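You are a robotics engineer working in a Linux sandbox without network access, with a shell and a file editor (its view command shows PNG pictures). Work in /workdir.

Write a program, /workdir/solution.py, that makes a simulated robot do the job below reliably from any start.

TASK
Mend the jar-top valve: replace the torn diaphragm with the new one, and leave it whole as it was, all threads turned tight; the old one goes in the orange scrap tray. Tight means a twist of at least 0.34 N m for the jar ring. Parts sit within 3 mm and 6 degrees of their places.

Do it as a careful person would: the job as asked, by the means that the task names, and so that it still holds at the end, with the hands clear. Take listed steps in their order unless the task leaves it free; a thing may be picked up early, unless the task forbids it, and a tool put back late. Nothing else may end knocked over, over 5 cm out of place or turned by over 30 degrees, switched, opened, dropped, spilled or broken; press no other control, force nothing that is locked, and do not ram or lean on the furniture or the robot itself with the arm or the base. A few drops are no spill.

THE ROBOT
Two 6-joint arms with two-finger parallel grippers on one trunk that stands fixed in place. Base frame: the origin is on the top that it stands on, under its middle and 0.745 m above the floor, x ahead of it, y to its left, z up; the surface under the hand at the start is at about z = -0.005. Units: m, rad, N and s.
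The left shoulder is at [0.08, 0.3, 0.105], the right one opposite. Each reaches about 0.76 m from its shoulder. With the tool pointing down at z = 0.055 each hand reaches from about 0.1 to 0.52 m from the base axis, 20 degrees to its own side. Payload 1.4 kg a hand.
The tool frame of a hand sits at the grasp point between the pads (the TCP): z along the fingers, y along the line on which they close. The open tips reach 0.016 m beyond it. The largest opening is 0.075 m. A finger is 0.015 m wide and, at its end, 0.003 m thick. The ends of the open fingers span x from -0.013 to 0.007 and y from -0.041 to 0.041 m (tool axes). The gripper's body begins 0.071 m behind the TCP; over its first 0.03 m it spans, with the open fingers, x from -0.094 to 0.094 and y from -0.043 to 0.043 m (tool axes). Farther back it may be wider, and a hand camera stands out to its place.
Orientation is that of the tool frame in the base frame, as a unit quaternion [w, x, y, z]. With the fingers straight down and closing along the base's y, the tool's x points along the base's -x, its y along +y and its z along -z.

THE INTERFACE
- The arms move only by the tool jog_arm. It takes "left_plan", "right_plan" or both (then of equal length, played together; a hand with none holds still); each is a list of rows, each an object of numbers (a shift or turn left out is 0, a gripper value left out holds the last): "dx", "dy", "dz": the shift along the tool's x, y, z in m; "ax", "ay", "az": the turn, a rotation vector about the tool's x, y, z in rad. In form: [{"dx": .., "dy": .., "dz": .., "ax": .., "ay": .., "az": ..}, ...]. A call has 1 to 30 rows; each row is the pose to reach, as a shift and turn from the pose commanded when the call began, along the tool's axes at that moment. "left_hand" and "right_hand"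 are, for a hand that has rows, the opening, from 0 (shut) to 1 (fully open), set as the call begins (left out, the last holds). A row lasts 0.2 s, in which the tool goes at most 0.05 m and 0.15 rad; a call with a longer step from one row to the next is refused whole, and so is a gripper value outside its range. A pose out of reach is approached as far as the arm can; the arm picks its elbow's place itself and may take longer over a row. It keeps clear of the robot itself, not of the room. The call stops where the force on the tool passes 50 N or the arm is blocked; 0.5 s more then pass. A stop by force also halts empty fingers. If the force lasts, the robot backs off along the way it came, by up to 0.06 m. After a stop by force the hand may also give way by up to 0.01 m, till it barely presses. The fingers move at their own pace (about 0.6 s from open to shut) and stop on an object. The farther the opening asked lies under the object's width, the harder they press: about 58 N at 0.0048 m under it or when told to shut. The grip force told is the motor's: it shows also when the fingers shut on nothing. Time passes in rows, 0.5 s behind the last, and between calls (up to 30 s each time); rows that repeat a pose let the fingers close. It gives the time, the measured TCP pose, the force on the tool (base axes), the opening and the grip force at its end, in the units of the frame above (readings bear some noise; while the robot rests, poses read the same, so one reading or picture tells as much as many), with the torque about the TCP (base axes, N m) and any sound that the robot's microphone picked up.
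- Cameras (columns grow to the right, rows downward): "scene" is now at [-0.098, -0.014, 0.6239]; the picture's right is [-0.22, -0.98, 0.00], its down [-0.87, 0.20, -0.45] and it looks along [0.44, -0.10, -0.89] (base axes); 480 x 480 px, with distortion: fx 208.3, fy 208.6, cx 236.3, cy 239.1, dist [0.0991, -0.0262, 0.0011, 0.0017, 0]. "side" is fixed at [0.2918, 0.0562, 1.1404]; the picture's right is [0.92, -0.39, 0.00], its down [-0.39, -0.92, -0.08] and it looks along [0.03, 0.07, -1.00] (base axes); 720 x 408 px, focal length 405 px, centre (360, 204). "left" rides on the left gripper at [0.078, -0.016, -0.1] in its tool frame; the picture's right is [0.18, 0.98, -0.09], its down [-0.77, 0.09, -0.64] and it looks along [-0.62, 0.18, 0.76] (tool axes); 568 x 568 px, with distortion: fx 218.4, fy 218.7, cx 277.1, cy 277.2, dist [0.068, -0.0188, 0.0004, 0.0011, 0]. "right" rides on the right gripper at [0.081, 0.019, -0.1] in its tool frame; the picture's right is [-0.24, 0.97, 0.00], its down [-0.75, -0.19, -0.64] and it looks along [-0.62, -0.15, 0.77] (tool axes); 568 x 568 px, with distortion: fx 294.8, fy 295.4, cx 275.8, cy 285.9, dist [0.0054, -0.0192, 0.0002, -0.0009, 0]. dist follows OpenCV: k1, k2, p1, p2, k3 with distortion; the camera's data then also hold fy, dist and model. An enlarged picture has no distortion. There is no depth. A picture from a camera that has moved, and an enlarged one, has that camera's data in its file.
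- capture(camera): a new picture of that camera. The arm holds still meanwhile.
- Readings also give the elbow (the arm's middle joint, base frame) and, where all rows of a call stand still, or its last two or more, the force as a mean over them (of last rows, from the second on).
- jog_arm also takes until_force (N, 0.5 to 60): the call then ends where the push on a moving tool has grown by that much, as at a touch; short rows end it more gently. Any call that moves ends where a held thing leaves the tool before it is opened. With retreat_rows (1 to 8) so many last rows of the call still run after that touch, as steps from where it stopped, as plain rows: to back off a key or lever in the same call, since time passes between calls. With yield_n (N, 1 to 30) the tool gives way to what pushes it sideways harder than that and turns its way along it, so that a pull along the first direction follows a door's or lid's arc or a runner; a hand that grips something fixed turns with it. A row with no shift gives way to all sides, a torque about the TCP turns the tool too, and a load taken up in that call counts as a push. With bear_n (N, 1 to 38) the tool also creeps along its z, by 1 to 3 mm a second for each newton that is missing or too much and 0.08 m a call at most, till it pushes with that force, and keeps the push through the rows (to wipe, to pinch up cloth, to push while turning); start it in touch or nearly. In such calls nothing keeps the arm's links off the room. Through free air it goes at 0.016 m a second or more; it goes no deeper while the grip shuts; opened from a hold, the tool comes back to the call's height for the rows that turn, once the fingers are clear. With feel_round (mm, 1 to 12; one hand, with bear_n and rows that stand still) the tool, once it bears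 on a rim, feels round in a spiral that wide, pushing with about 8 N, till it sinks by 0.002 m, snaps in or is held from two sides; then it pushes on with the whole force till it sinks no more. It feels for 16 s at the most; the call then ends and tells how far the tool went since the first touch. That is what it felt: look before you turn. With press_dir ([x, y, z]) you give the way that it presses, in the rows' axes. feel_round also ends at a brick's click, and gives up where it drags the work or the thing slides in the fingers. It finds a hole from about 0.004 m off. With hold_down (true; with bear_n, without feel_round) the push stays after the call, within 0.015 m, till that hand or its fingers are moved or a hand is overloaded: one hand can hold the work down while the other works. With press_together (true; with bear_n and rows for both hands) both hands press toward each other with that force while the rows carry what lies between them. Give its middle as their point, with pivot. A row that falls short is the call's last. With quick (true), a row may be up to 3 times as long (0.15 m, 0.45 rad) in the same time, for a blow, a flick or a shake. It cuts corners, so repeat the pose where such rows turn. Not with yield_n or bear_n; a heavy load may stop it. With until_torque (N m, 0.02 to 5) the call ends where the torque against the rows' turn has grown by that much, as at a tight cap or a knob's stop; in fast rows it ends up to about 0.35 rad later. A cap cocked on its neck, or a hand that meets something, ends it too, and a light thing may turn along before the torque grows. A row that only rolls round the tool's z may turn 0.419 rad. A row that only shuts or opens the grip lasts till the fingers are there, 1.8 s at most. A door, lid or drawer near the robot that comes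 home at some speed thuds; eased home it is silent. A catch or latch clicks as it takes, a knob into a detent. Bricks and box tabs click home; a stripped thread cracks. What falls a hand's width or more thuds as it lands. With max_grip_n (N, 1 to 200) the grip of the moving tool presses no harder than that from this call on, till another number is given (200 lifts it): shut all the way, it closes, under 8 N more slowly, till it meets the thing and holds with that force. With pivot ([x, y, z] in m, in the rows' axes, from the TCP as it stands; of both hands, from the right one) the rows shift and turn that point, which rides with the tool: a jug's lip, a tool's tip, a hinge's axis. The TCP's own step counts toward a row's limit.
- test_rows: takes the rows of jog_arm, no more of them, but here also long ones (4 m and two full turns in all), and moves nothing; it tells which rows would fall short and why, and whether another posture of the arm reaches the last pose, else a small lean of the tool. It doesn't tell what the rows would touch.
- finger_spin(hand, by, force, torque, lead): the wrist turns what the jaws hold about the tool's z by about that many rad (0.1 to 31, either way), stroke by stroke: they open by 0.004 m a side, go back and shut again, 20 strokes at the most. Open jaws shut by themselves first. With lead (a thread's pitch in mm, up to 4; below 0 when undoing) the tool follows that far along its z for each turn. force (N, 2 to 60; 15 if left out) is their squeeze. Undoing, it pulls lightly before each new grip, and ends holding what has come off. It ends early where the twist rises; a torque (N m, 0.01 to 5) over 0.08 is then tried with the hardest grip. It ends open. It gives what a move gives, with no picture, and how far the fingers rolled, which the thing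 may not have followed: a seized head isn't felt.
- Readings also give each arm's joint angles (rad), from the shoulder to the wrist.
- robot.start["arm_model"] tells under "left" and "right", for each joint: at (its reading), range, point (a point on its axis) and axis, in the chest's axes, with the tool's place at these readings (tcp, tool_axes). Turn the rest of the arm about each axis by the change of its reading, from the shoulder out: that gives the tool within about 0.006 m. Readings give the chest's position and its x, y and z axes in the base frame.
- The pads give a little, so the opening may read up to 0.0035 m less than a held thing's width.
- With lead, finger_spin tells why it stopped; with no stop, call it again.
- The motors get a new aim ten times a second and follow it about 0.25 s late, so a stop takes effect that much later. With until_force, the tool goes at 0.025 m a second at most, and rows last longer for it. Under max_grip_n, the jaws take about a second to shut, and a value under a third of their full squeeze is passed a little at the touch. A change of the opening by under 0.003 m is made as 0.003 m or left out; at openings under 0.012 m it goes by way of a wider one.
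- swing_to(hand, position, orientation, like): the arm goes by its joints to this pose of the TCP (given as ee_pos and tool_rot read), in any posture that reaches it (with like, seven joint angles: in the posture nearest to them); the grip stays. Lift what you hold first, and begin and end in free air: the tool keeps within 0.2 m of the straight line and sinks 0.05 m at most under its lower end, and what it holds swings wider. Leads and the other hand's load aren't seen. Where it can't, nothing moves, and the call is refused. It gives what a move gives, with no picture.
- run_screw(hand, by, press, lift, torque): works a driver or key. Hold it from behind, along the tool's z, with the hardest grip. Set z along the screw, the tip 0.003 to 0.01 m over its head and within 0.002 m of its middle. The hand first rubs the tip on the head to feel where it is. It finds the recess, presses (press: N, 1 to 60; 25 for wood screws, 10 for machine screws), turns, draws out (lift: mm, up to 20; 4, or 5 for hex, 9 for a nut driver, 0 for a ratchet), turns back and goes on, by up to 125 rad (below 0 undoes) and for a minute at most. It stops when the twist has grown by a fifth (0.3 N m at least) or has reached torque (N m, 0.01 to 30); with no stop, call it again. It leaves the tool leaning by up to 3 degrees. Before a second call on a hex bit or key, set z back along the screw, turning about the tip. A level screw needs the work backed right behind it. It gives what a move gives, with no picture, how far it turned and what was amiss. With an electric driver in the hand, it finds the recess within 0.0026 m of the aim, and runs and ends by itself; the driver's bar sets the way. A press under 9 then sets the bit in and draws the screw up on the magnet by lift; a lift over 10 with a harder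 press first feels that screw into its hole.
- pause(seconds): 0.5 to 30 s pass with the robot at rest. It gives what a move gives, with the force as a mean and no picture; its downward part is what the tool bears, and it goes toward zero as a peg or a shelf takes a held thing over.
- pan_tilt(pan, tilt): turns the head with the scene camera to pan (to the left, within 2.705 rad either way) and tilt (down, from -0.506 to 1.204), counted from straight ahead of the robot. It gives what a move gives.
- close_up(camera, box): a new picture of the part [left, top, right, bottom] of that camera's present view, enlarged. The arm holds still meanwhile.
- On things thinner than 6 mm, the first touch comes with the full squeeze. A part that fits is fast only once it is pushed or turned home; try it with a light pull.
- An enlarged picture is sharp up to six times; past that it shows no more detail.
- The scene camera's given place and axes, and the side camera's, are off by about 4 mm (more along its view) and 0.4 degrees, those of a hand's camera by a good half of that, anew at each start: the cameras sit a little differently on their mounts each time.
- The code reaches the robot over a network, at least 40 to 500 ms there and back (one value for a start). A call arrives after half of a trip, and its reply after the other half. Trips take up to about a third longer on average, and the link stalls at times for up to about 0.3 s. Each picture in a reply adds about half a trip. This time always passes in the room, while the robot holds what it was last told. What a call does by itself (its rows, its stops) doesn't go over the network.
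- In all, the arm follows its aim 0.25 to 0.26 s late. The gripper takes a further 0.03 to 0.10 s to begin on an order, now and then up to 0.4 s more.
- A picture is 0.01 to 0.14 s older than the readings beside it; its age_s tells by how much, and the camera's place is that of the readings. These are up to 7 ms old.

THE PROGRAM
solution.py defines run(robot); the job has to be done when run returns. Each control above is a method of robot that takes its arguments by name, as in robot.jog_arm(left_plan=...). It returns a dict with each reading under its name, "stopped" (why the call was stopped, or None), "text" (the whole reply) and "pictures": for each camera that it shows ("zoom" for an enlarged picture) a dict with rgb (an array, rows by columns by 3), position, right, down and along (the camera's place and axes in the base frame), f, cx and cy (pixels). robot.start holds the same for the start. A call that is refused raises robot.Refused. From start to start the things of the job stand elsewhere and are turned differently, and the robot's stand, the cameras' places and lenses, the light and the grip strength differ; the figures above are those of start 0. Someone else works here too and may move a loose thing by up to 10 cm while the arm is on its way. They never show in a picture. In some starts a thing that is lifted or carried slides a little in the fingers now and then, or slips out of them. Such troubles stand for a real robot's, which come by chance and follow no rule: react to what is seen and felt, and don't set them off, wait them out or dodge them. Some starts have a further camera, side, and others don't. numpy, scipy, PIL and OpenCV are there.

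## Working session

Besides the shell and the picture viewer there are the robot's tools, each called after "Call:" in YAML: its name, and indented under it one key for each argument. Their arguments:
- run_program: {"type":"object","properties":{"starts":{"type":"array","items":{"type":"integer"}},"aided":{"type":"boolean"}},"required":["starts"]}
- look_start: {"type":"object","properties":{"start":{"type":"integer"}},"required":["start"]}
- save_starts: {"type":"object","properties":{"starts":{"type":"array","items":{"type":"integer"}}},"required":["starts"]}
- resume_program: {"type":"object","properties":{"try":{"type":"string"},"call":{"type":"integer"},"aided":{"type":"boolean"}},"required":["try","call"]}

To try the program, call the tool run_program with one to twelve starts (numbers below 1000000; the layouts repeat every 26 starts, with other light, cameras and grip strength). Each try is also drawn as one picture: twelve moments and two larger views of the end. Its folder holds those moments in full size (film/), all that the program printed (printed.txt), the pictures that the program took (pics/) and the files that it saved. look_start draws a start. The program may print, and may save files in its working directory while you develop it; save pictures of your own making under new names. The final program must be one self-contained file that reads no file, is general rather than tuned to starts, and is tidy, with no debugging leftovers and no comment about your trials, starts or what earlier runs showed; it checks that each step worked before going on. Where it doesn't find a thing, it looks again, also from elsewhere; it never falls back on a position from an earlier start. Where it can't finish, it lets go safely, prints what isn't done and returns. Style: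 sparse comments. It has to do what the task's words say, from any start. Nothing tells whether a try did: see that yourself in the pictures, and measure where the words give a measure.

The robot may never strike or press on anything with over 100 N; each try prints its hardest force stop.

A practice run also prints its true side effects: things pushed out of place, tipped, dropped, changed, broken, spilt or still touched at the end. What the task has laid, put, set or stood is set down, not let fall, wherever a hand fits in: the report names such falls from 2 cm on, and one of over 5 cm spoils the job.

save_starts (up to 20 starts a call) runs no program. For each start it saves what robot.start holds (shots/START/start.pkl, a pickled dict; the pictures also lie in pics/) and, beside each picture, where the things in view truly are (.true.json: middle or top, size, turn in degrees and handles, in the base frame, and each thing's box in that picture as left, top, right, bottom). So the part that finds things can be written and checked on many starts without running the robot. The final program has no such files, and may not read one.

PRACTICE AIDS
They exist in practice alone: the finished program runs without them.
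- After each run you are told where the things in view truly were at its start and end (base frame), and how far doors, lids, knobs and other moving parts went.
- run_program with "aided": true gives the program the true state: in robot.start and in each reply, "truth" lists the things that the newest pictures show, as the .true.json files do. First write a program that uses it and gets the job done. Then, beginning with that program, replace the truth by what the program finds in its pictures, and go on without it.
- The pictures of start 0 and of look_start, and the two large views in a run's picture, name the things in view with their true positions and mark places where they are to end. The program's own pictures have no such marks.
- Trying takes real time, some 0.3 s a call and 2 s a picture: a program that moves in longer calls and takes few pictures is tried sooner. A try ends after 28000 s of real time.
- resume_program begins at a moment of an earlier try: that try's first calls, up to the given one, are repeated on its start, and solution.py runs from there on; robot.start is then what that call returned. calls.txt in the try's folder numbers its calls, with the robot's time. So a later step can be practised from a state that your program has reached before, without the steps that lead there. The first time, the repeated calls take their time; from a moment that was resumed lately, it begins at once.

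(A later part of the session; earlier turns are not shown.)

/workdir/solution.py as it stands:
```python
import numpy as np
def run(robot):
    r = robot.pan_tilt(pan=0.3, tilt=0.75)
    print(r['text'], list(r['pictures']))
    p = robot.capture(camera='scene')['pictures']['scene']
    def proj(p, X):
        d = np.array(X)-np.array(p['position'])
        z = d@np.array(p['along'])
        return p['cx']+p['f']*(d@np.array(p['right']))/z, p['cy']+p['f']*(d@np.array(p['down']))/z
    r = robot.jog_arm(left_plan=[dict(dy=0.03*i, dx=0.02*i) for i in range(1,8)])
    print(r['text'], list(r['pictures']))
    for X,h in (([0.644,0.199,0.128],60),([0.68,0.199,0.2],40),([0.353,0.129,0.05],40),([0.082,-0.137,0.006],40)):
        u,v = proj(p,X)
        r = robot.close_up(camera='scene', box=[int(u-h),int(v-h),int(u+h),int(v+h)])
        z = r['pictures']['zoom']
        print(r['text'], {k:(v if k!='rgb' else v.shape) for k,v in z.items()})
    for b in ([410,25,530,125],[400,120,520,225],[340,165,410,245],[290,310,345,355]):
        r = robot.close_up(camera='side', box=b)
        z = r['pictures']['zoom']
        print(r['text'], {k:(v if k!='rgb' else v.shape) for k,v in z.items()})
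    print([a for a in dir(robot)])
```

Call:
run_program:
  starts: [0]
  aided: true

```text
start 0: the program ran to its end; ended at 4 s after 11 calls; force stops 0; side effects: none; picture: runs/003_start0/film.png
truly, at the start (base frame, m): new diaphragm middle [0.082, -0.137, 0.006], turned 171.0 degrees; valve bonnet middle [0.353, 0.129, 0.074], turned -102.0 degrees; jar ring middle [0.353, 0.129, 0.053], turned -16.0 degrees; orange scrap tray top [0.302, -0.168, -0.001], turned -107.0 degrees; scrap tray middle [0.302, -0.168, 0.01], turned -107.0 degrees; leaflet middle [0.644, 0.199, 0.128], turned -119.0 degrees
truly, at the end (base frame, m): new diaphragm middle [0.082, -0.137, 0.006], turned 171.0 degrees; valve bonnet middle [0.353, 0.129, 0.074], turned -102.0 degrees; jar ring middle [0.353, 0.129, 0.053], turned -16.0 degrees; orange scrap tray top [0.302, -0.168, -0.001], turned -107.0 degrees; scrap tray middle [0.302, -0.168, 0.01], turned -107.0 degrees
7, -0.955 ,  0.    ]), 'down': array([-0.6504, -0.2021, -0.7322]), 'along': array([ 0.6992,  0.2173, -0.6811]), 'f': 1257.0, 'cx': 158.4, 'cy': 525.7, 'age_s': 0.053, 'rgb': (480, 480, 3)}
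6.03 times; it has an f, cx and cy of its own {'position': array([-0.0799,  0.0249,  0.6502]), 'right': array([ 0.2967, -0.955 ,  0.    ]), 'down': array([-0.6504, -0.2021, -0.7322]), 'along': array([ 0.6992,  0.2172, -0.6811]), 'f': 1255.8, 'cx': 194.1, 'cy': 15.2, 'age_s': 0.043, 'rgb': (480, 480, 3)}
6.27 times; it has an f, cx and cy of its own {'position': array([-0.0799,  0.0249,  0.6502]), 'right': array([ 0.2967, -0.955 ,  0.    ]), 'down': array([-0.6504, -0.2021, -0.7322]), 'along': array([ 0.6992,  0.2172, -0.6811]), 'f': 1306.6, 'cx': -237.7, 'cy': -702.3, 'age_s': 0.034, 'rgb': (480, 480, 3)}
4.08 times; it has an f, cx and cy of its own {'position': array([0.2918, 0.0562, 1.1404]), 'right': array([ 0.9222, -0.3867,  0.    ]), 'down': array([-0.3854, -0.9193, -0.0795]), 'along': array([ 0.0307,  0.0733, -0.9968]), 'f': 1654.2, 'cx': -88.8, 'cy': 730.3, 'age_s': 0.027, 'rgb': (408, 720, 3)}
3.89 times; it has an f, cx and cy of its own {'position': array([0.2918, 0.0562, 1.1404]), 'right': array([ 0.9222, -0.3867,  0.    ]), 'down': array([-0.3854, -0.9193, -0.0795]), 'along': array([ 0.0307,  0.0733, -0.9968]), 'f': 1575.4, 'cx': -28.6, 'cy': 326.4, 'age_s': 0.037, 'rgb': (408, 720, 3)}
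5.10 times; it has an f, cx and cy of its own {'position': array([0.2918, 0.0562, 1.1404]), 'right': array([ 0.9222, -0.3867,  0.    ]), 'down': array([-0.3854, -0.9193, -0.0795]), 'along': array([ 0.0307,  0.0733, -0.9968]), 'f': 2067.8, 'cx': 283.5, 'cy': 198.9, 'age_s': 0.038, 'rgb': (408, 720, 3)}
9.07 times; it has an f, cx and cy of its own {'position': array([0.2918, 0.0562, 1.1404]), 'right': array([ 0.9222, -0.3867,  0.    ]), 'down': array([-0.3854, -0.9193, -0.0795]), 'along': array([ 0.0307,  0.0733, -0.9968]), 'f': 3676.0, 'cx': 745.3, 'cy': -961.1, 'age_s': 0.038, 'rgb': (408, 720, 3)}
['Refused', '__class__', '__copy__', '__deepcopy__', '__delattr__', '__dict__', '__dir__', '__doc__', '__eq__', '__firstlineno__', '__format__', '__ge__', '__getattr__', '__getattribute__', '__getstate__', '__gt__', '__hash__', '__init__', '__init_subclass__', '__le__', '__lt__', '__module__', '__ne__', '__new__', '__reduce__', '__reduce_ex__', '__repr__', '__setattr__', '__sizeof__', '__static_attributes__', '__str__', '__subclasshook__', '__weakref__', '_answer', '_n', 'start']
```

```bash
cd /workdir; ls -R runs/003_start0; cat runs/003_start0/calls.txt; head -70 runs/003_start0/printed.txt | cut -c1-300; python3 - <<'E'
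import glob,cv2,numpy as np
fs=sorted(glob.glob('runs/003_start0/pics/*zoom*.png'))
ims=[cv2.imread(f) for f in fs]
a=np.hstack(ims[:4]); 
cv2.imwrite('/tmp/a.png',np.vstack([np.hstack(ims[:2]),np.hstack(ims[2:4])]))
cv2.imwrite('/tmp/b.png',np.vstack([np.hstack(ims[4:6]),np.hstack(ims[6:8])]))
E
```

```text
runs/003_start0:
calls.txt
film
film.png
pics
printed.txt
solution.py

runs/003_start0/film:
00_0s.png
01_0s.png
02_0s.png
03_1s.png
04_1s.png
05_1s.png
06_1s.png
07_1s.png
08_1s.png
09_4s.png
10_4s.png
11_4s.png

runs/003_start0/pics:
000_left.json
000_left.png
000_right.json
000_right.png
000_scene.json
000_scene.png
000_side.json
000_side.png
002_scene.json
002_scene.png
004_zoom.json
004_zoom.png
005_zoom.json
005_zoom.png
006_zoom.json
006_zoom.png
007_zoom.json
007_zoom.png
008_zoom.json
008_zoom.png
009_zoom.json
009_zoom.png
010_zoom.json
010_zoom.png
011_zoom.json
011_zoom.png
1 1.4 s pan_tilt
2 1.5 s capture
3 3.5 s jog_arm
4 3.6 s close_up
5 3.7 s close_up
6 3.8 s close_up
7 3.9 s close_up
8 4.0 s close_up
9 4.1 s close_up
10 4.2 s close_up
11 4.3 s close_up
time_s: 1.4
left_ee_pos: [0.397, 0.2967, 0.1245]
left_tool_rot: [-0.012, 0.001, 1.0, -0.002]
left_force: [-0.4, 0.7, 0.3]
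left_moment: [-0.02, 0.0, -0.01]
left_grip_width: 0.075
left_grasp_force: 0.0
left_joint angles: [0.007, 0.454, 0.0, 1.274, 1.44, 1.566, 0.005]
left_elbow: [0.1959, 0.299, 0.3422]
right_ee_pos: [0.3991, -0.2972, 0.1275]
right_tool_rot: [-0.01, 0.0, 1.0, 0.002]
right_force: [0.2, -1.0, 1.2]
right_moment: [-0.01, 0.01, -0.02]
right_grip_width: 0.075
right_grasp_force: 0.0
right_joint angles: [0.007, 0.457, 0.0, 1.255, 1.449, 1.567, 0.007]
right_elbow: [0.197, -0.2989, 0.3422]
chest position: [-0.0, -0.0002, 0.1048]
chest axes: [[1.0, 0.0, 0.0], [0.0, 1.0, 0.0], [0.0, 0.0, 1.0]]
head pan, tilt: [0.302, 0.749] []
time_s: 3.5
left_ee_pos: [0.256, 0.5062, 0.1273]
left_tool_rot: [-0.011, -0.001, 1.0, -0.003]
left_force: [-1.9, -0.7, -0.1]
left_moment: [-0.03, 0.01, 0.07]
left_grip_width: 0.075
left_grasp_force: 0.0
left_joint angles: [-0.703, 0.188, 0.0, 1.614, 1.36, 1.583, -0.702]
left_elbow: [0.1128, 0.3451, 0.364]
right_ee_pos: [0.3991, -0.2966, 0.1273]
right_tool_rot: [-0.01, 0.0, 1.0, 0.002]
right_force: [-0.9, -0.3, 0.2]
right_moment: [-0.01, 0.0, 0.03]
right_grip_width: 0.075
right_grasp_force: 0.2
right_joint angles: [0.007, 0.457, 0.0, 1.255, 1.449, 1.567, 0.007]
right_elbow: [0.197, -0.2989, 0.3422]
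left joints allow a turn about the tool's z of: [1.396, -2.967]
chest position: [-0.0, -0.0002, 0.1048]
chest axes: [[1.0, 0.0001, 0.0], [-0.0001, 1.0, 0.0], [0.0, 0.0, 1.0]]
head pan, tilt: [0.302, 0.749] []
4.04 times; it has an f, cx and cy of its own {'position': array([-0.0799,  0.0249,  0.6502]), 'right': array([ 0.2967, -0.955 ,  0.    ]), 'down': array([-0.6504, -0.2021, -0.7322]), 'along': array([ 0.6992,  0.2173, -0.6811]), 'f': 841.8, 'cx': 198.1, 'cy': 354.7, 'age_s': 0.046, 'rgb': (480, 480,
6.03 times; it has an f, cx and cy of its own {'position': array([-0.0799,  0.0249,  0.6502]), 'right': array([ 0.2967, -0.955 ,  0.    ]), 'down': array([-0.6504, -0.2021, -0.7322]), 'along': array([ 0.6992,  0.2173, -0.6811]), 'f': 1257.0, 'cx': 158.4, 'cy': 525.7, 'age_s': 0.053, 'rgb': (480, 480
6.03 times; it has an f, cx and cy of its own {'position': array([-0.0799,  0.0249,  0.6502]), 'right': array([ 0.2967, -0.955 ,  0.    ]), 'down': array([-0.6504, -0.2021, -0.7322]), 'along': array([ 0.6992,  0.2172, -0.6811]), 'f': 1255.8, 'cx': 194.1, 'cy': 15.2, 'age_s': 0.043, 'rgb': (480, 480,
6.27 times; it has an f, cx and cy of its own {'position': array([-0.0799,  0.0249,  0.6502]), 'right': array([ 0.2967, -0.955 ,  0.    ]), 'down': array([-0.6504, -0.2021, -0.7322]), 'along': array([ 0.6992,  0.2172, -0.6811]), 'f': 1306.6, 'cx': -237.7, 'cy': -702.3, 'age_s': 0.034, 'rgb': (480, 4
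4.08 times; it has an f, cx and cy of its own {'position': array([0.2918, 0.0562, 1.1404]), 'right': array([ 0.9222, -0.3867,  0.    ]), 'down': array([-0.3854, -0.9193, -0.0795]), 'along': array([ 0.0307,  0.0733, -0.9968]), 'f': 1654.2, 'cx': -88.8, 'cy': 730.3, 'age_s': 0.027, 'rgb': (408, 720, 3
3.89 times; it has an f, cx and cy of its own {'position': array([0.2918, 0.0562, 1.1404]), 'right': array([ 0.9222, -0.3867,  0.    ]), 'down': array([-0.3854, -0.9193, -0.0795]), 'along': array([ 0.0307,  0.0733, -0.9968]), 'f': 1575.4, 'cx': -28.6, 'cy': 326.4, 'age_s': 0.037, 'rgb': (408, 720, 3
5.10 times; it has an f, cx and cy of its own {'position': array([0.2918, 0.0562, 1.1404]), 'right': array([ 0.9222, -0.3867,  0.    ]), 'down': array([-0.3854, -0.9193, -0.0795]), 'along': array([ 0.0307,  0.0733, -0.9968]), 'f': 2067.8, 'cx': 283.5, 'cy': 198.9, 'age_s': 0.038, 'rgb': (408, 720, 3
9.07 times; it has an f, cx and cy of its own {'position': array([0.2918, 0.0562, 1.1404]), 'right': array([ 0.9222, -0.3867,  0.    ]), 'down': array([-0.3854, -0.9193, -0.0795]), 'along': array([ 0.0307,  0.0733, -0.9968]), 'f': 3676.0, 'cx': 745.3, 'cy': -961.1, 'age_s': 0.038, 'rgb': (408, 720, 
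['Refused', '__class__', '__copy__', '__deepcopy__', '__delattr__', '__dict__', '__dir__', '__doc__', '__eq__', '__firstlineno__', '__format__', '__ge__', '__getattr__', '__getattribute__', '__getstate__', '__gt__', '__hash__', '__init__', '__init_subclass__', '__le__', '__lt__', '__module__', '__ne
```

View /tmp/a.png

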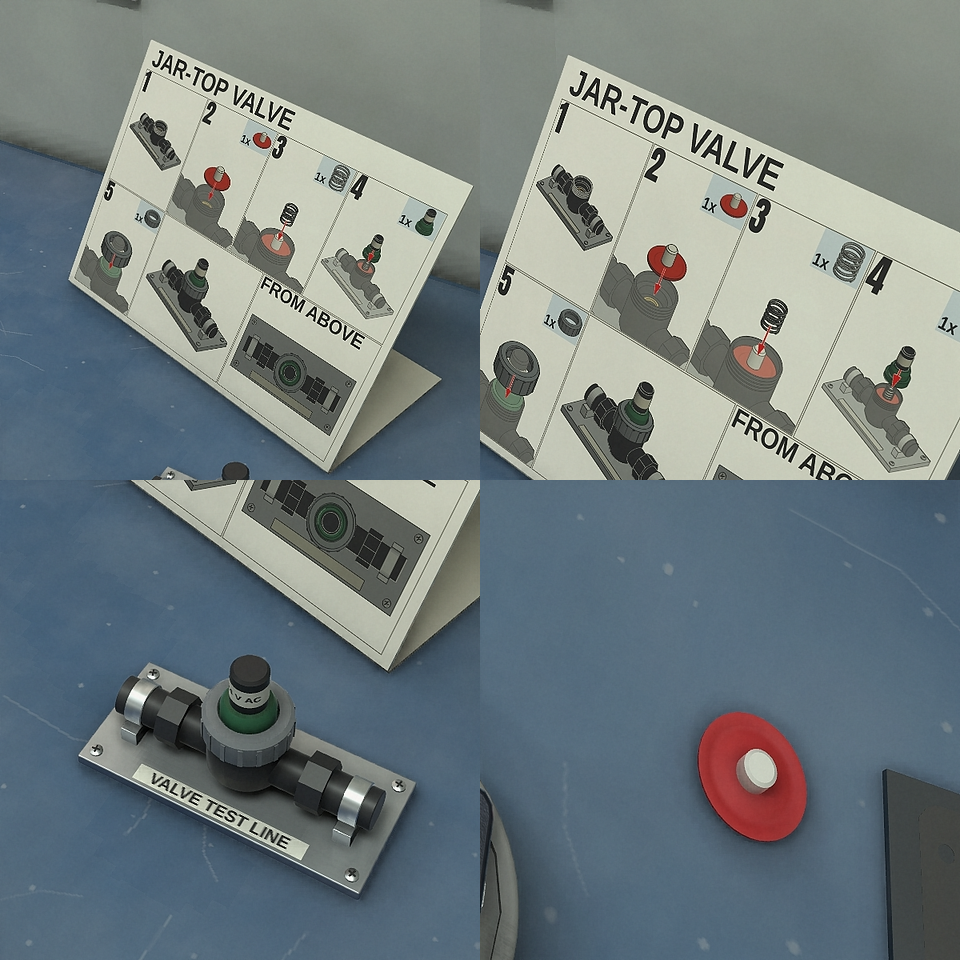

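View /tmp/b.png

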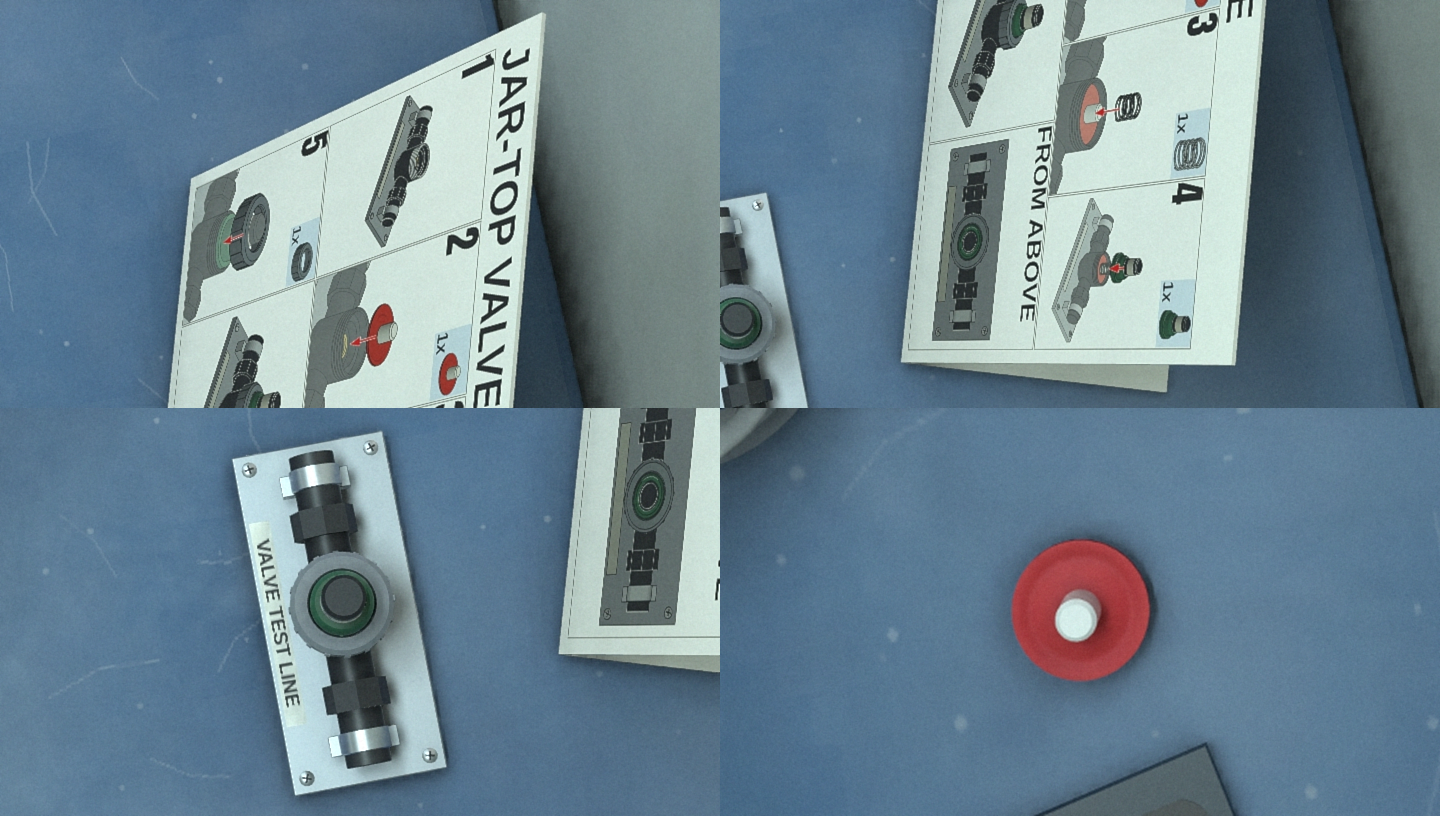

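```bash
cd /workdir; python3 - <<'E'
import pickle,cv2,numpy as np
ims=[]
for s in range(40):
    st=pickle.load(open(f'shots/{s}/start.pkl','rb'))
    P=st['pictures']
    print(s,[(k,P[k]['rgb'].shape[:2],P[k]['f']) for k in P], np.round(P['scene']['position'],3), st['head pan, tilt'], st['left_ee_pos'], st['arm_model']['left']['point'][0])
    im=cv2.resize(P['scene']['rgb'][:,:,::-1],(400,400),interpolation=cv2.INTER_AREA)[0:330].copy()
    cv2.putText(im,str(s),(5,25),0,0.8,(0,255,255),2)
    ims.append(im)
cv2.imwrite('/tmp/a.png',np.vstack([np.hstack(ims[i*4:i*4+4]) for i in range(4)]))
cv2.imwrite('/tmp/b.png',np.vstack([np.hstack(ims[16+i*4:16+i*4+4]) for i in range(4)]))
E
```

```text
0 [('scene', (480, 480), 208.3), ('right', (568, 568), 294.8), ('left', (568, 568), 218.4), ('side', (408, 720), 405.4)] [-0.098 -0.014  0.624] [-0.222, 1.103] [0.397, 0.2969, 0.1245] [0.06, 0.3, -0.0409]
1 [('scene', (480, 480), 173.9), ('right', (568, 568), 237.9), ('left', (568, 568), 217.9), ('side', (408, 720), 378.6)] [-0.103 -0.005  0.619] [-0.086, 1.185] [0.3975, 0.2967, 0.1111] [0.06, 0.3, -0.0409]
2 [('scene', (480, 480), 200.3), ('right', (568, 568), 220.2), ('left', (568, 568), 270.1), ('side', (408, 720), 560.5)] [-0.081  0.007  0.643] [0.093, 0.84] [0.3968, 0.2971, 0.1157] [0.06, 0.3, -0.0409]
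3 [('scene', (480, 480), 236.6), ('right', (568, 568), 251.4), ('left', (568, 568), 251.6), ('side', (408, 720), 492.1)] [-0.095  0.004  0.625] [0.056, 1.08] [0.3954, 0.2963, 0.1137] [0.06, 0.3, -0.0409]
4 [('scene', (480, 480), 190.4), ('right', (568, 568), 211.4), ('left', (568, 568), 209.8), ('side', (408, 720), 560.5)] [-0.094 -0.005  0.626] [-0.077, 1.07] [0.397, 0.2977, 0.1156] [0.06, 0.3, -0.0409]
5 [('scene', (480, 480), 182.0), ('right', (568, 568), 265.5), ('left', (568, 568), 281.5), ('side', (408, 720), 469.0)] [-0.099 -0.004  0.622] [-0.065, 1.14] [0.3979, 0.2967, 0.1187] [0.06, 0.3, -0.0409]
6 [('scene', (480, 480), 208.3), ('right', (568, 568), 257.0), ('left', (568, 568), 266.9), ('side', (408, 720), 560.5)] [-0.086  0.001  0.634] [0.014, 0.948] [0.3958, 0.2972, 0.1139] [0.06, 0.3, -0.0409]
7 [('scene', (480, 480), 217.8), ('right', (568, 568), 251.6), ('left', (568, 568), 236.8), ('side', (408, 720), 480.8)] [-0.093 -0.003  0.628] [-0.042, 1.047] [0.3957, 0.2971, 0.1117] [0.06, 0.3, -0.0409]
8 [('scene', (480, 480), 205.2), ('right', (568, 568), 252.1), ('left', (568, 568), 245.3), ('side', (408, 720), 545.5)] [-0.08   0.004  0.644] [0.052, 0.831] [0.3952, 0.2969, 0.1156] [0.06, 0.3, -0.0409]
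9 [('scene', (480, 480), 185.9), ('right', (568, 568), 271.9), ('left', (568, 568), 227.1), ('side', (408, 720), 560.5)] [-0.095  0.002  0.625] [0.035, 1.084] [0.3956, 0.2971, 0.1138] [0.06, 0.3, -0.0409]
10 [('scene', (480, 480), 189.7), ('right', (568, 568), 224.0), ('left', (568, 568), 244.8), ('side', (408, 720), 560.5)] [-0.089  0.     0.632] [0.005, 0.99] [0.3962, 0.2966, 0.1136] [0.06, 0.3, -0.0409]
11 [('scene', (480, 480), 208.6), ('right', (568, 568), 215.9), ('left', (568, 568), 249.9), ('side', (408, 720), 479.1)] [-0.084  0.022  0.642] [0.281, 0.855] [0.3035, 0.2968, 0.1468] [0.06, 0.3, -0.0409]
12 [('scene', (480, 480), 235.5), ('right', (568, 568), 213.4), ('left', (568, 568), 196.1), ('side', (408, 720), 474.0)] [-0.088  0.023  0.638] [0.305, 0.906] [0.3967, 0.2966, 0.1136] [0.06, 0.3, -0.0409]
13 [('scene', (480, 480), 222.8), ('right', (568, 568), 253.3), ('left', (568, 568), 237.5), ('side', (408, 720), 507.7)] [-0.084 -0.015  0.639] [-0.199, 0.885] [0.397, 0.2993, 0.106] [0.06, 0.3, -0.0409]
14 [('scene', (480, 480), 234.5), ('right', (568, 568), 202.7), ('left', (568, 568), 300.4), ('side', (408, 720), 423.9)] [-0.102 -0.015  0.621] [-0.258, 1.155] [0.306, 0.2974, 0.1188] [0.06, 0.3, -0.0409]
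15 [('scene', (480, 480), 204.5), ('right', (568, 568), 251.1), ('left', (568, 568), 213.8), ('side', (408, 720), 480.2)] [-0.088 -0.005  0.633] [-0.065, 0.965] [0.3057, 0.2973, 0.1194] [0.06, 0.3, -0.0409]
16 [('scene', (480, 480), 228.5), ('right', (568, 568), 240.4), ('left', (568, 568), 264.5), ('side', (408, 720), 560.5)] [-0.094 -0.002  0.626] [-0.037, 1.066] [0.3965, 0.2965, 0.1134] [0.06, 0.3, -0.0409]
17 [('scene', (480, 480), 246.7), ('right', (568, 568), 272.3), ('left', (568, 568), 209.0), ('side', (408, 720), 560.5)] [-0.086 -0.008  0.636] [-0.105, 0.934] [0.3987, 0.297, 0.1142] [0.06, 0.3, -0.0409]
18 [('scene', (480, 480), 214.7), ('right', (568, 568), 277.3), ('left', (568, 568), 235.0), ('side', (408, 720), 560.5)] [-0.086 -0.001  0.634] [-0.019, 0.949] [0.3995, 0.2968, 0.1476] [0.06, 0.3, -0.0409]
19 [('scene', (480, 480), 213.8), ('right', (568, 568), 251.8), ('left', (568, 568), 252.2), ('side', (408, 720), 448.0)] [-0.087 -0.     0.634] [-0.002, 0.962] [0.3879, 0.2206, 0.1235] [0.06, 0.3, -0.0409]
20 [('scene', (480, 480), 201.5), ('right', (568, 568), 258.5), ('left', (568, 568), 240.8), ('side', (408, 720), 560.5)] [-0.09   0.025  0.636] [0.346, 0.927] [0.3985, 0.2969, 0.1104] [0.06, 0.3, -0.0409]
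21 [('scene', (480, 480), 223.0), ('right', (568, 568), 224.6), ('left', (568, 568), 234.8), ('side', (408, 720), 440.5)] [-0.1   -0.023  0.624] [-0.372, 1.093] [0.3945, 0.2966, 0.1142] [0.06, 0.3, -0.0409]
22 [('scene', (480, 480), 184.0), ('right', (568, 568), 217.0), ('left', (568, 568), 211.3), ('side', (408, 720), 528.4)] [-0.104 -0.008  0.618] [-0.136, 1.201] [0.3975, 0.297, 0.112] [0.06, 0.3, -0.0409]
23 [('scene', (480, 480), 219.5), ('right', (568, 568), 249.3), ('left', (568, 568), 238.7), ('side', (408, 720), 555.6)] [-0.096  0.02   0.628] [0.305, 1.045] [0.3979, 0.2966, 0.113] [0.06, 0.3, -0.0409]
24 [('scene', (480, 480), 220.6), ('right', (568, 568), 237.2), ('left', (568, 568), 232.0), ('side', (408, 720), 410.1)] [-0.079 -0.014  0.647] [-0.169, 0.787] [0.3969, 0.2968, 0.1135] [0.06, 0.3, -0.0409]
25 [('scene', (480, 480), 222.5), ('right', (568, 568), 237.2), ('left', (568, 568), 240.6), ('side', (408, 720), 560.5)] [-0.087 -0.006  0.634] [-0.079, 0.951] [0.3981, 0.2968, 0.1044] [0.06, 0.3, -0.0409]
26 [('scene', (480, 480), 180.9), ('right', (568, 568), 227.1), ('left', (568, 568), 224.0), ('side', (408, 720), 560.5)] [-0.093 -0.006  0.628] [-0.087, 1.045] [0.3972, 0.2968, 0.1245] [0.06, 0.3, -0.0409]
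27 [('scene', (480, 480), 218.3), ('right', (568, 568), 246.7), ('left', (568, 568), 248.8), ('side', (408, 720), 560.5)] [-0.102 -0.002  0.62 ] [-0.031, 1.173] [0.3975, 0.2968, 0.1095] [0.06, 0.3, -0.0409]
28 [('scene', (480, 480), 225.8), ('right', (568, 568), 263.2), ('left', (568, 568), 231.6), ('side', (408, 720), 418.7)] [-0.083  0.011  0.64 ] [0.145, 0.878] [0.3966, 0.2971, 0.1156] [0.06, 0.3, -0.0409]
29 [('scene', (480, 480), 228.2), ('right', (568, 568), 245.9), ('left', (568, 568), 215.2), ('side', (408, 720), 515.5)] [-0.086 -0.013  0.636] [-0.169, 0.923] [0.3957, 0.2966, 0.1137] [0.06, 0.3, -0.0409]
30 [('scene', (480, 480), 205.4), ('right', (568, 568), 263.3), ('left', (568, 568), 250.7), ('side', (408, 720), 441.7)] [-0.094 -0.006  0.627] [-0.091, 1.056] [0.3971, 0.2976, 0.1157] [0.06, 0.3, -0.0409]
31 [('scene', (480, 480), 175.1), ('right', (568, 568), 285.0), ('left', (568, 568), 242.2), ('side', (408, 720), 349.2)] [-0.104 -0.018  0.62 ] [-0.311, 1.169] [0.3977, 0.2966, 0.1185] [0.06, 0.3, -0.0409]
32 [('scene', (480, 480), 177.6), ('right', (568, 568), 252.9), ('left', (568, 568), 257.5), ('side', (408, 720), 560.5)] [-0.092 -0.     0.628] [-0.002, 1.044] [0.3958, 0.2971, 0.1136] [0.06, 0.3, -0.0409]
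33 [('scene', (480, 480), 222.9), ('right', (568, 568), 237.9), ('left', (568, 568), 280.1), ('side', (408, 720), 496.1)] [-0.093 -0.023  0.632] [-0.325, 0.99] [0.3963, 0.2971, 0.1114] [0.06, 0.3, -0.0409]
34 [('scene', (480, 480), 193.5), ('right', (568, 568), 260.2), ('left', (568, 568), 261.9), ('side', (408, 720), 560.5)] [-0.086 -0.003  0.636] [-0.037, 0.932] [0.3954, 0.2969, 0.1155] [0.06, 0.3, -0.0409]
35 [('scene', (480, 480), 254.7), ('right', (568, 568), 224.6), ('left', (568, 568), 233.8), ('side', (408, 720), 512.1)] [-0.102  0.008  0.62 ] [0.127, 1.164] [0.396, 0.297, 0.1137] [0.06, 0.3, -0.0409]
36 [('scene', (480, 480), 240.3), ('right', (568, 568), 218.6), ('left', (568, 568), 244.3), ('side', (408, 720), 560.5)] [-0.099  0.02   0.624] [0.316, 1.1] [0.3964, 0.2967, 0.1135] [0.06, 0.3, -0.0409]
37 [('scene', (480, 480), 240.4), ('right', (568, 568), 234.1), ('left', (568, 568), 215.3), ('side', (408, 720), 560.5)] [-0.082  0.003  0.641] [0.038, 0.862] [0.3036, 0.2971, 0.147] [0.06, 0.3, -0.0409]
38 [('scene', (480, 480), 233.0), ('right', (568, 568), 243.9), ('left', (568, 568), 213.1), ('side', (408, 720), 504.0)] [-0.1    0.003  0.621] [0.051, 1.147] [0.3968, 0.2966, 0.1136] [0.06, 0.3, -0.0409]
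39 [('scene', (480, 480), 185.4), ('right', (568, 568), 270.8), ('left', (568, 568), 244.2), ('side', (408, 720), 507.2)] [-0.09  -0.029  0.638] [-0.394, 0.897] [0.3968, 0.299, 0.1059] [0.06, 0.3, -0.0409]
```

View /tmp/a.png

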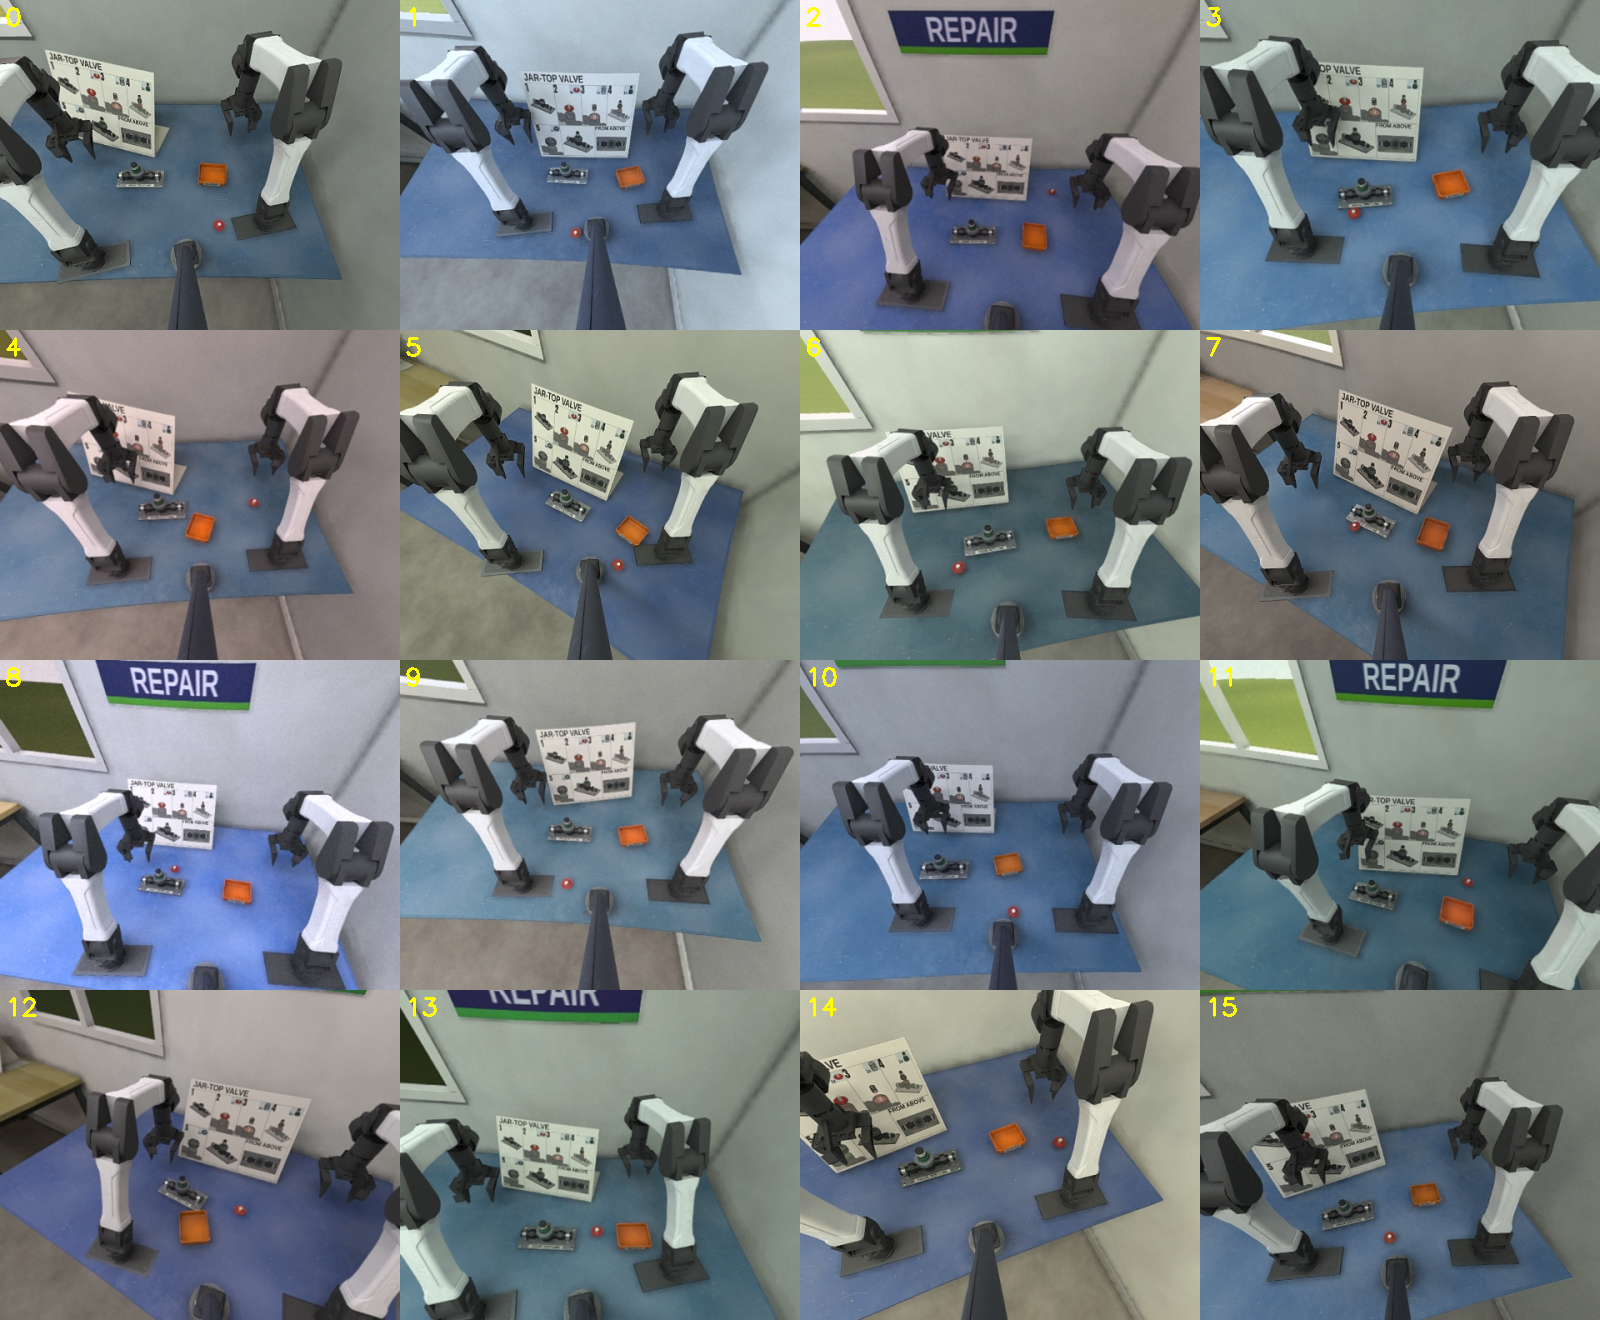

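View /tmp/b.png

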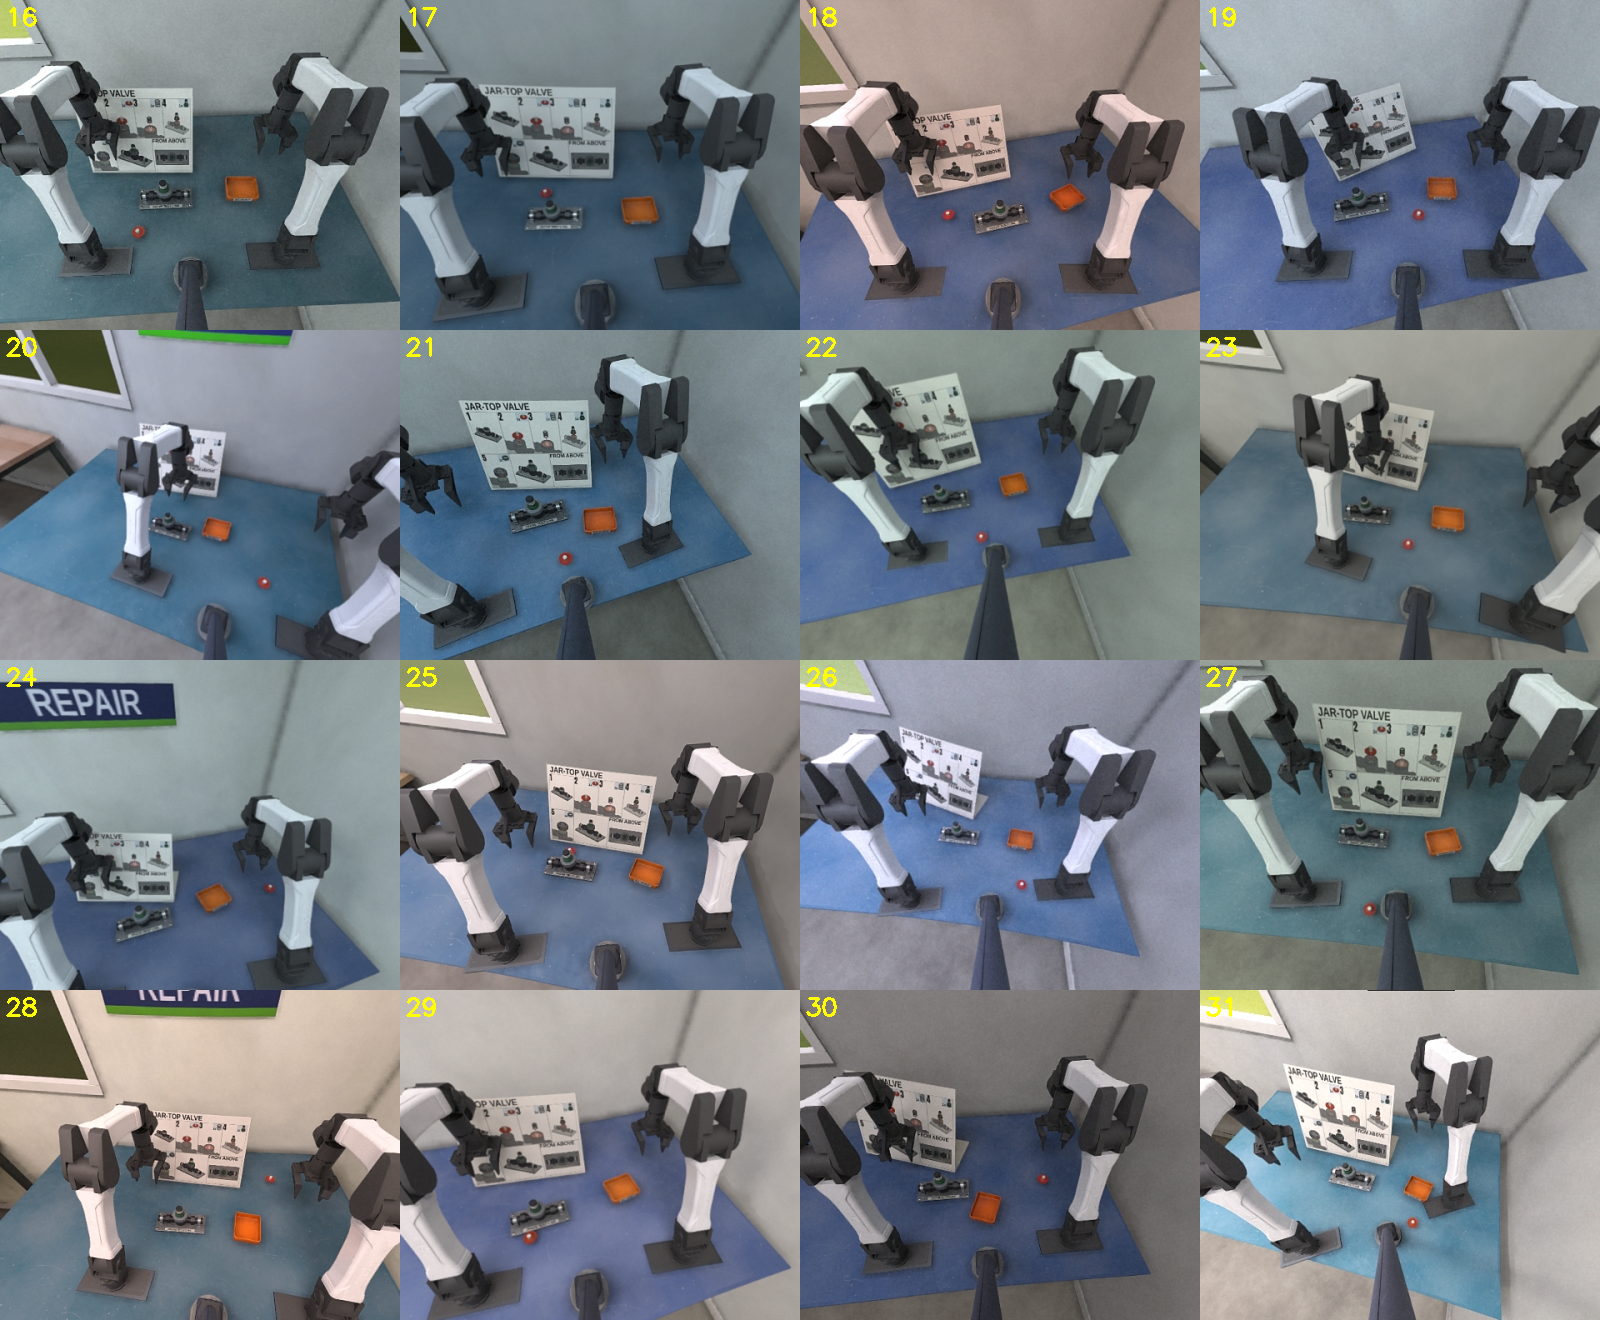

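```bash
mkdir -p /workdir/dev; cd /workdir; cat > dev/base0.py <<'E'
import numpy as np, cv2, pickle, time
from scipy.spatial.transform import Rotation as Rot
DOWN = np.diag([-1.0, 1.0, -1.0])
def rz(a): return Rot.from_rotvec([0,0,a]).as_matrix()
def rexp(v): return Rot.from_rotvec(v).as_matrix()
def rlog(R): return Rot.from_matrix(R).as_rotvec()
LOG=[]
class Bot:
    def __init__(s, robot):
        s.robot=robot; s.now=dict(robot.start)
    def call(s, name, **kw):
        r=getattr(s.robot,name)(**kw)
        s.now.update({k:v for k,v in r.items() if k!='pictures'})
        LOG.append((name,kw,dict(s.now),{c:{k:v for k,v in p.items() if k!='rgb'} for c,p in r['pictures'].items()},{a.side:(a.pc.copy(),a.Rc.copy()) for a in s.arms}))
        return r
    arms=[]
class Arm:
    def __init__(s,bot,side):
        s.bot,s.side=bot,side
        s.pc,s.Rc=s.pose(); 
        if np.linalg.norm(rlog(s.Rc.T@DOWN))<0.06: s.Rc=DOWN.copy()
        bot.arms.append(s)
    def get(s,k): return s.bot.now[s.side+'_'+k]
    def pose(s):
        w,x,y,z=s.get('tool_rot')
        return np.array(s.get('ee_pos')),Rot.from_quat([x,y,z,w]).as_matrix()
    def go(s,p=None,R=None,hand=None,step=0.025,turn=0.14,hold=0,**kw):
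        p=s.pc if p is None else np.array(p,float); R=s.Rc if R is None else R
        d=s.Rc.T@(p-s.pc); w=rlog(s.Rc.T@R)
        n=int(min(30-hold,max(1,np.ceil(np.linalg.norm(d)/step),np.ceil(np.linalg.norm(w)/turn))))
        rows=[dict(zip(('dx','dy','dz','ax','ay','az'),map(float,np.r_[d,w]*min(1,i/n)))) for i in range(1,n+1+hold)]
        kw[s.side+'_plan']=rows
        if hand is not None: kw[s.side+'_hand']=hand
        s.pc,s.Rc=p.copy(),R.copy()
        return s.bot.call('jog_arm',**kw)
    def show(s,tag=''):
        p,R=s.pose()
        print(tag,'t',s.bot.now['time_s'],'p',np.round(p*1e3,1),'err',np.round((p-s.pc)*1e3,1),'rerr',np.round(np.degrees(rlog(R@s.Rc.T)),1),'F',s.get('force'),'M',s.get('moment'),'w',s.get('grip_width'),s.get('grasp_force'),s.bot.now['stopped'] or '')
def run(robot):
    try: main(robot)
    finally: pickle.dump((LOG,{k:v for k,v in robot.start.items() if k!='pictures'}),open('log.pkl','wb'))
E
cat > dev/e1.py <<'E'
def main(robot):
    b=Bot(robot); L=Arm(b,'left'); R=Arm(b,'right')
    T={t['name']:t for t in robot.start['truth']} if isinstance(robot.start['truth'],list) else robot.start['truth']
    print(T)
    c=np.array(T['jar ring']['centre'])
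    p0=np.array([c[0],c[1],0.14])
    L.go([L.pc[0],L.pc[1],0.14]); L.show()
    az=np.arctan2(c[1]-0.3,c[0]-0.06)
    L.go(p0,rz(az)@DOWN); L.show()
    b.call('capture',camera='left')
    for ax in range(3):
        for sg in (1,-1):
            for i in range(8):
                d=np.zeros(3); d[ax]=sg*0.001
                L.go(L.pc+rz(az)@d); L.show(f'{ax} {sg}')
                if i in (3,7): b.call('capture',camera='left')
    for a in (0.5,1.0,1.5,1.0,0.5,0,-0.5,-1.0,-1.5,-1,-0.5,0):
        L.go(p0,rz(az+a)@DOWN); L.show(f'a {a}')
        b.call('capture',camera='left')
    for h in (0.6,0.3,0.15,0):
        L.go(hand=h,hold=3); L.show()
        b.call('capture',camera='left')
        b.call('close_up',camera='left',box=[160,130,360,330])
    print(b.now['truth'])
    t=time.time(); a=np.random.rand(1000,1000); a@a; print('mm',time.time()-t)
E
cat dev/base0.py dev/e1.py > solution.py
```

```text
(no output)
```

Call:
run_program:
  starts: [0]
  aided: true

```text
start 0: the program ran to its end; ended at 66 s after 99 calls; force stops 0; side effects: none; picture: runs/004_start0/film.png
truly, at the start (base frame, m): new diaphragm middle [0.082, -0.137, 0.006], turned 171.0 degrees; valve bonnet middle [0.353, 0.129, 0.074], turned -102.0 degrees; jar ring middle [0.353, 0.129, 0.053], turned -16.0 degrees; orange scrap tray top [0.302, -0.168, -0.001], turned -107.0 degrees; scrap tray middle [0.302, -0.168, 0.01], turned -107.0 degrees; leaflet middle [0.644, 0.199, 0.128], turned -119.0 degrees
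truly, at the end (base frame, m): new diaphragm middle [0.082, -0.137, 0.006], turned 171.0 degrees; valve bonnet middle [0.353, 0.129, 0.074], turned -102.0 degrees; jar ring middle [0.353, 0.129, 0.053], turned -16.0 degrees; orange scrap tray top [0.302, -0.168, -0.001], turned -107.0 degrees; scrap tray middle [0.302, -0.168, 0.01], turned -107.0 degrees; leaflet middle [0.644, 0.199, 0.128], turned -119.0 degrees
 142.5] err [0.3 0.3 2.5] rerr [-0.2  1.3 -0.1] F [-4.3, 1.7, -2.1] M [-0.01, -0.03, 0.07] w 0.075 0.0 
a 0.5 t 48.4 p [353.3 129.2 142.5] err [0.3 0.2 2.5] rerr [-0.2  1.3  0.2] F [-5.6, 3.4, -3.8] M [-0.05, -0.03, 0.06] w 0.075 0.0 
a 0 t 49.9 p [353.3 129.6 142.5] err [0.3 0.6 2.5] rerr [-0.1  1.3  0.1] F [-1.5, 0.6, 0.5] M [0.0, -0.01, 0.03] w 0.075 0.1 
a -0.5 t 51.4 p [353.4 129.5 140.9] err [0.4 0.5 0.9] rerr [-0.3  1.6  0.3] F [-6.1, 4.2, -2.5] M [-0.02, -0.02, 0.03] w 0.075 0.0 
a -1.0 t 52.9 p [353.4 130.  141.7] err [0.4 1.  1.7] rerr [-0.   1.6  0.5] F [-5.5, 3.9, -3.5] M [-0.07, -0.03, 0.04] w 0.075 0.2 
a -1.5 t 54.4 p [353.9 129.4 140.8] err [0.9 0.4 0.8] rerr [0.1 1.6 0.2] F [2.3, -1.9, 1.3] M [-0.02, 0.01, 0.02] w 0.075 0.1 
a -1 t 55.9 p [352.5 129.  142.4] err [-0.5  0.   2.4] rerr [-0.2  1.3 -0.5] F [0.4, 0.2, 0.1] M [0.01, 0.03, -0.06] w 0.075 0.1 
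a -0.5 t 57.3 p [352.2 128.2 142.1] err [-0.8 -0.8  2.1] rerr [-0.4  1.3 -0.1] F [-4.6, 2.2, -2.6] M [0.04, -0.01, -0.08] w 0.075 0.0 
a 0 t 58.8 p [352.9 128.6 142. ] err [-0.1 -0.4  2. ] rerr [-0.2  1.4 -0.2] F [4.7, -2.7, 1.7] M [0.04, -0.03, -0.05] w 0.075 0.0 
 t 60.5 p [353.  128.8 141.8] err [ 0.  -0.2  1.8] rerr [-0.1  1.4 -0.3] F [-0.2, 0.1, -0.5] M [0.01, 0.0, -0.05] w 0.0451 0.0 
 t 62.3 p [352.8 128.6 141.8] err [-0.2 -0.4  1.8] rerr [-0.1  1.4 -0. ] F [0.0, -0.1, -0.3] M [0.0, 0.0, -0.02] w 0.023 0.0 
 t 64.2 p [352.9 128.7 141.8] err [-0.1 -0.3  1.8] rerr [-0.1  1.4 -0.1] F [0.3, 0.7, -1.0] M [0.03, 0.02, 0.0] w 0.0111 0.2 
 t 66.0 p [352.8 128.5 141.8] err [-0.2 -0.5  1.8] rerr [-0.1  1.4 -0.1] F [-1.2, 0.8, 0.0] M [-0.02, 0.01, -0.02] w 0.0 44.5 
[{'name': 'new diaphragm', 'centre': [0.082, -0.137, 0.006], 'size': [0.042, 0.042, 0.022], 'yaw': 171.0, 'tilt': 0, 'foot_top_z': [-0.005, 0.018]}, {'name': 'valve bonnet', 'centre': [0.353, 0.129, 0.074], 'size': [0.042, 0.042, 0.051], 'yaw': -102.0, 'tilt': 0, 'foot_top_z': [0.048, 0.1]}, {'name': 'jar ring', 'centre': [0.353, 0.129, 0.053], 'size': [0.056, 0.056, 0.019], 'yaw': -16.0, 'tilt': 0, 'foot_top_z': [0.044, 0.063]}, {'name': 'orange scrap tray', 'top': [0.302, -0.168, -0.001], 'size': [0.107, 0.089], 'yaw': -107.0}, {'name': 'scrap tray', 'centre': [0.302, -0.168, 0.01], 'size': [0.113, 0.095, 0.03], 'yaw': -107.0, 'tilt': 0, 'foot_top_z': [-0.005, 0.025]}, {'name': 'leaflet', 'centre': [0.644, 0.199, 0.128], 'size': [0.422, 0.193, 0.267], 'yaw': -119.0, 'tilt': 0, 'foot_top_z': [-0.005, 0.262]}]
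mm 0.03919076919555664
```

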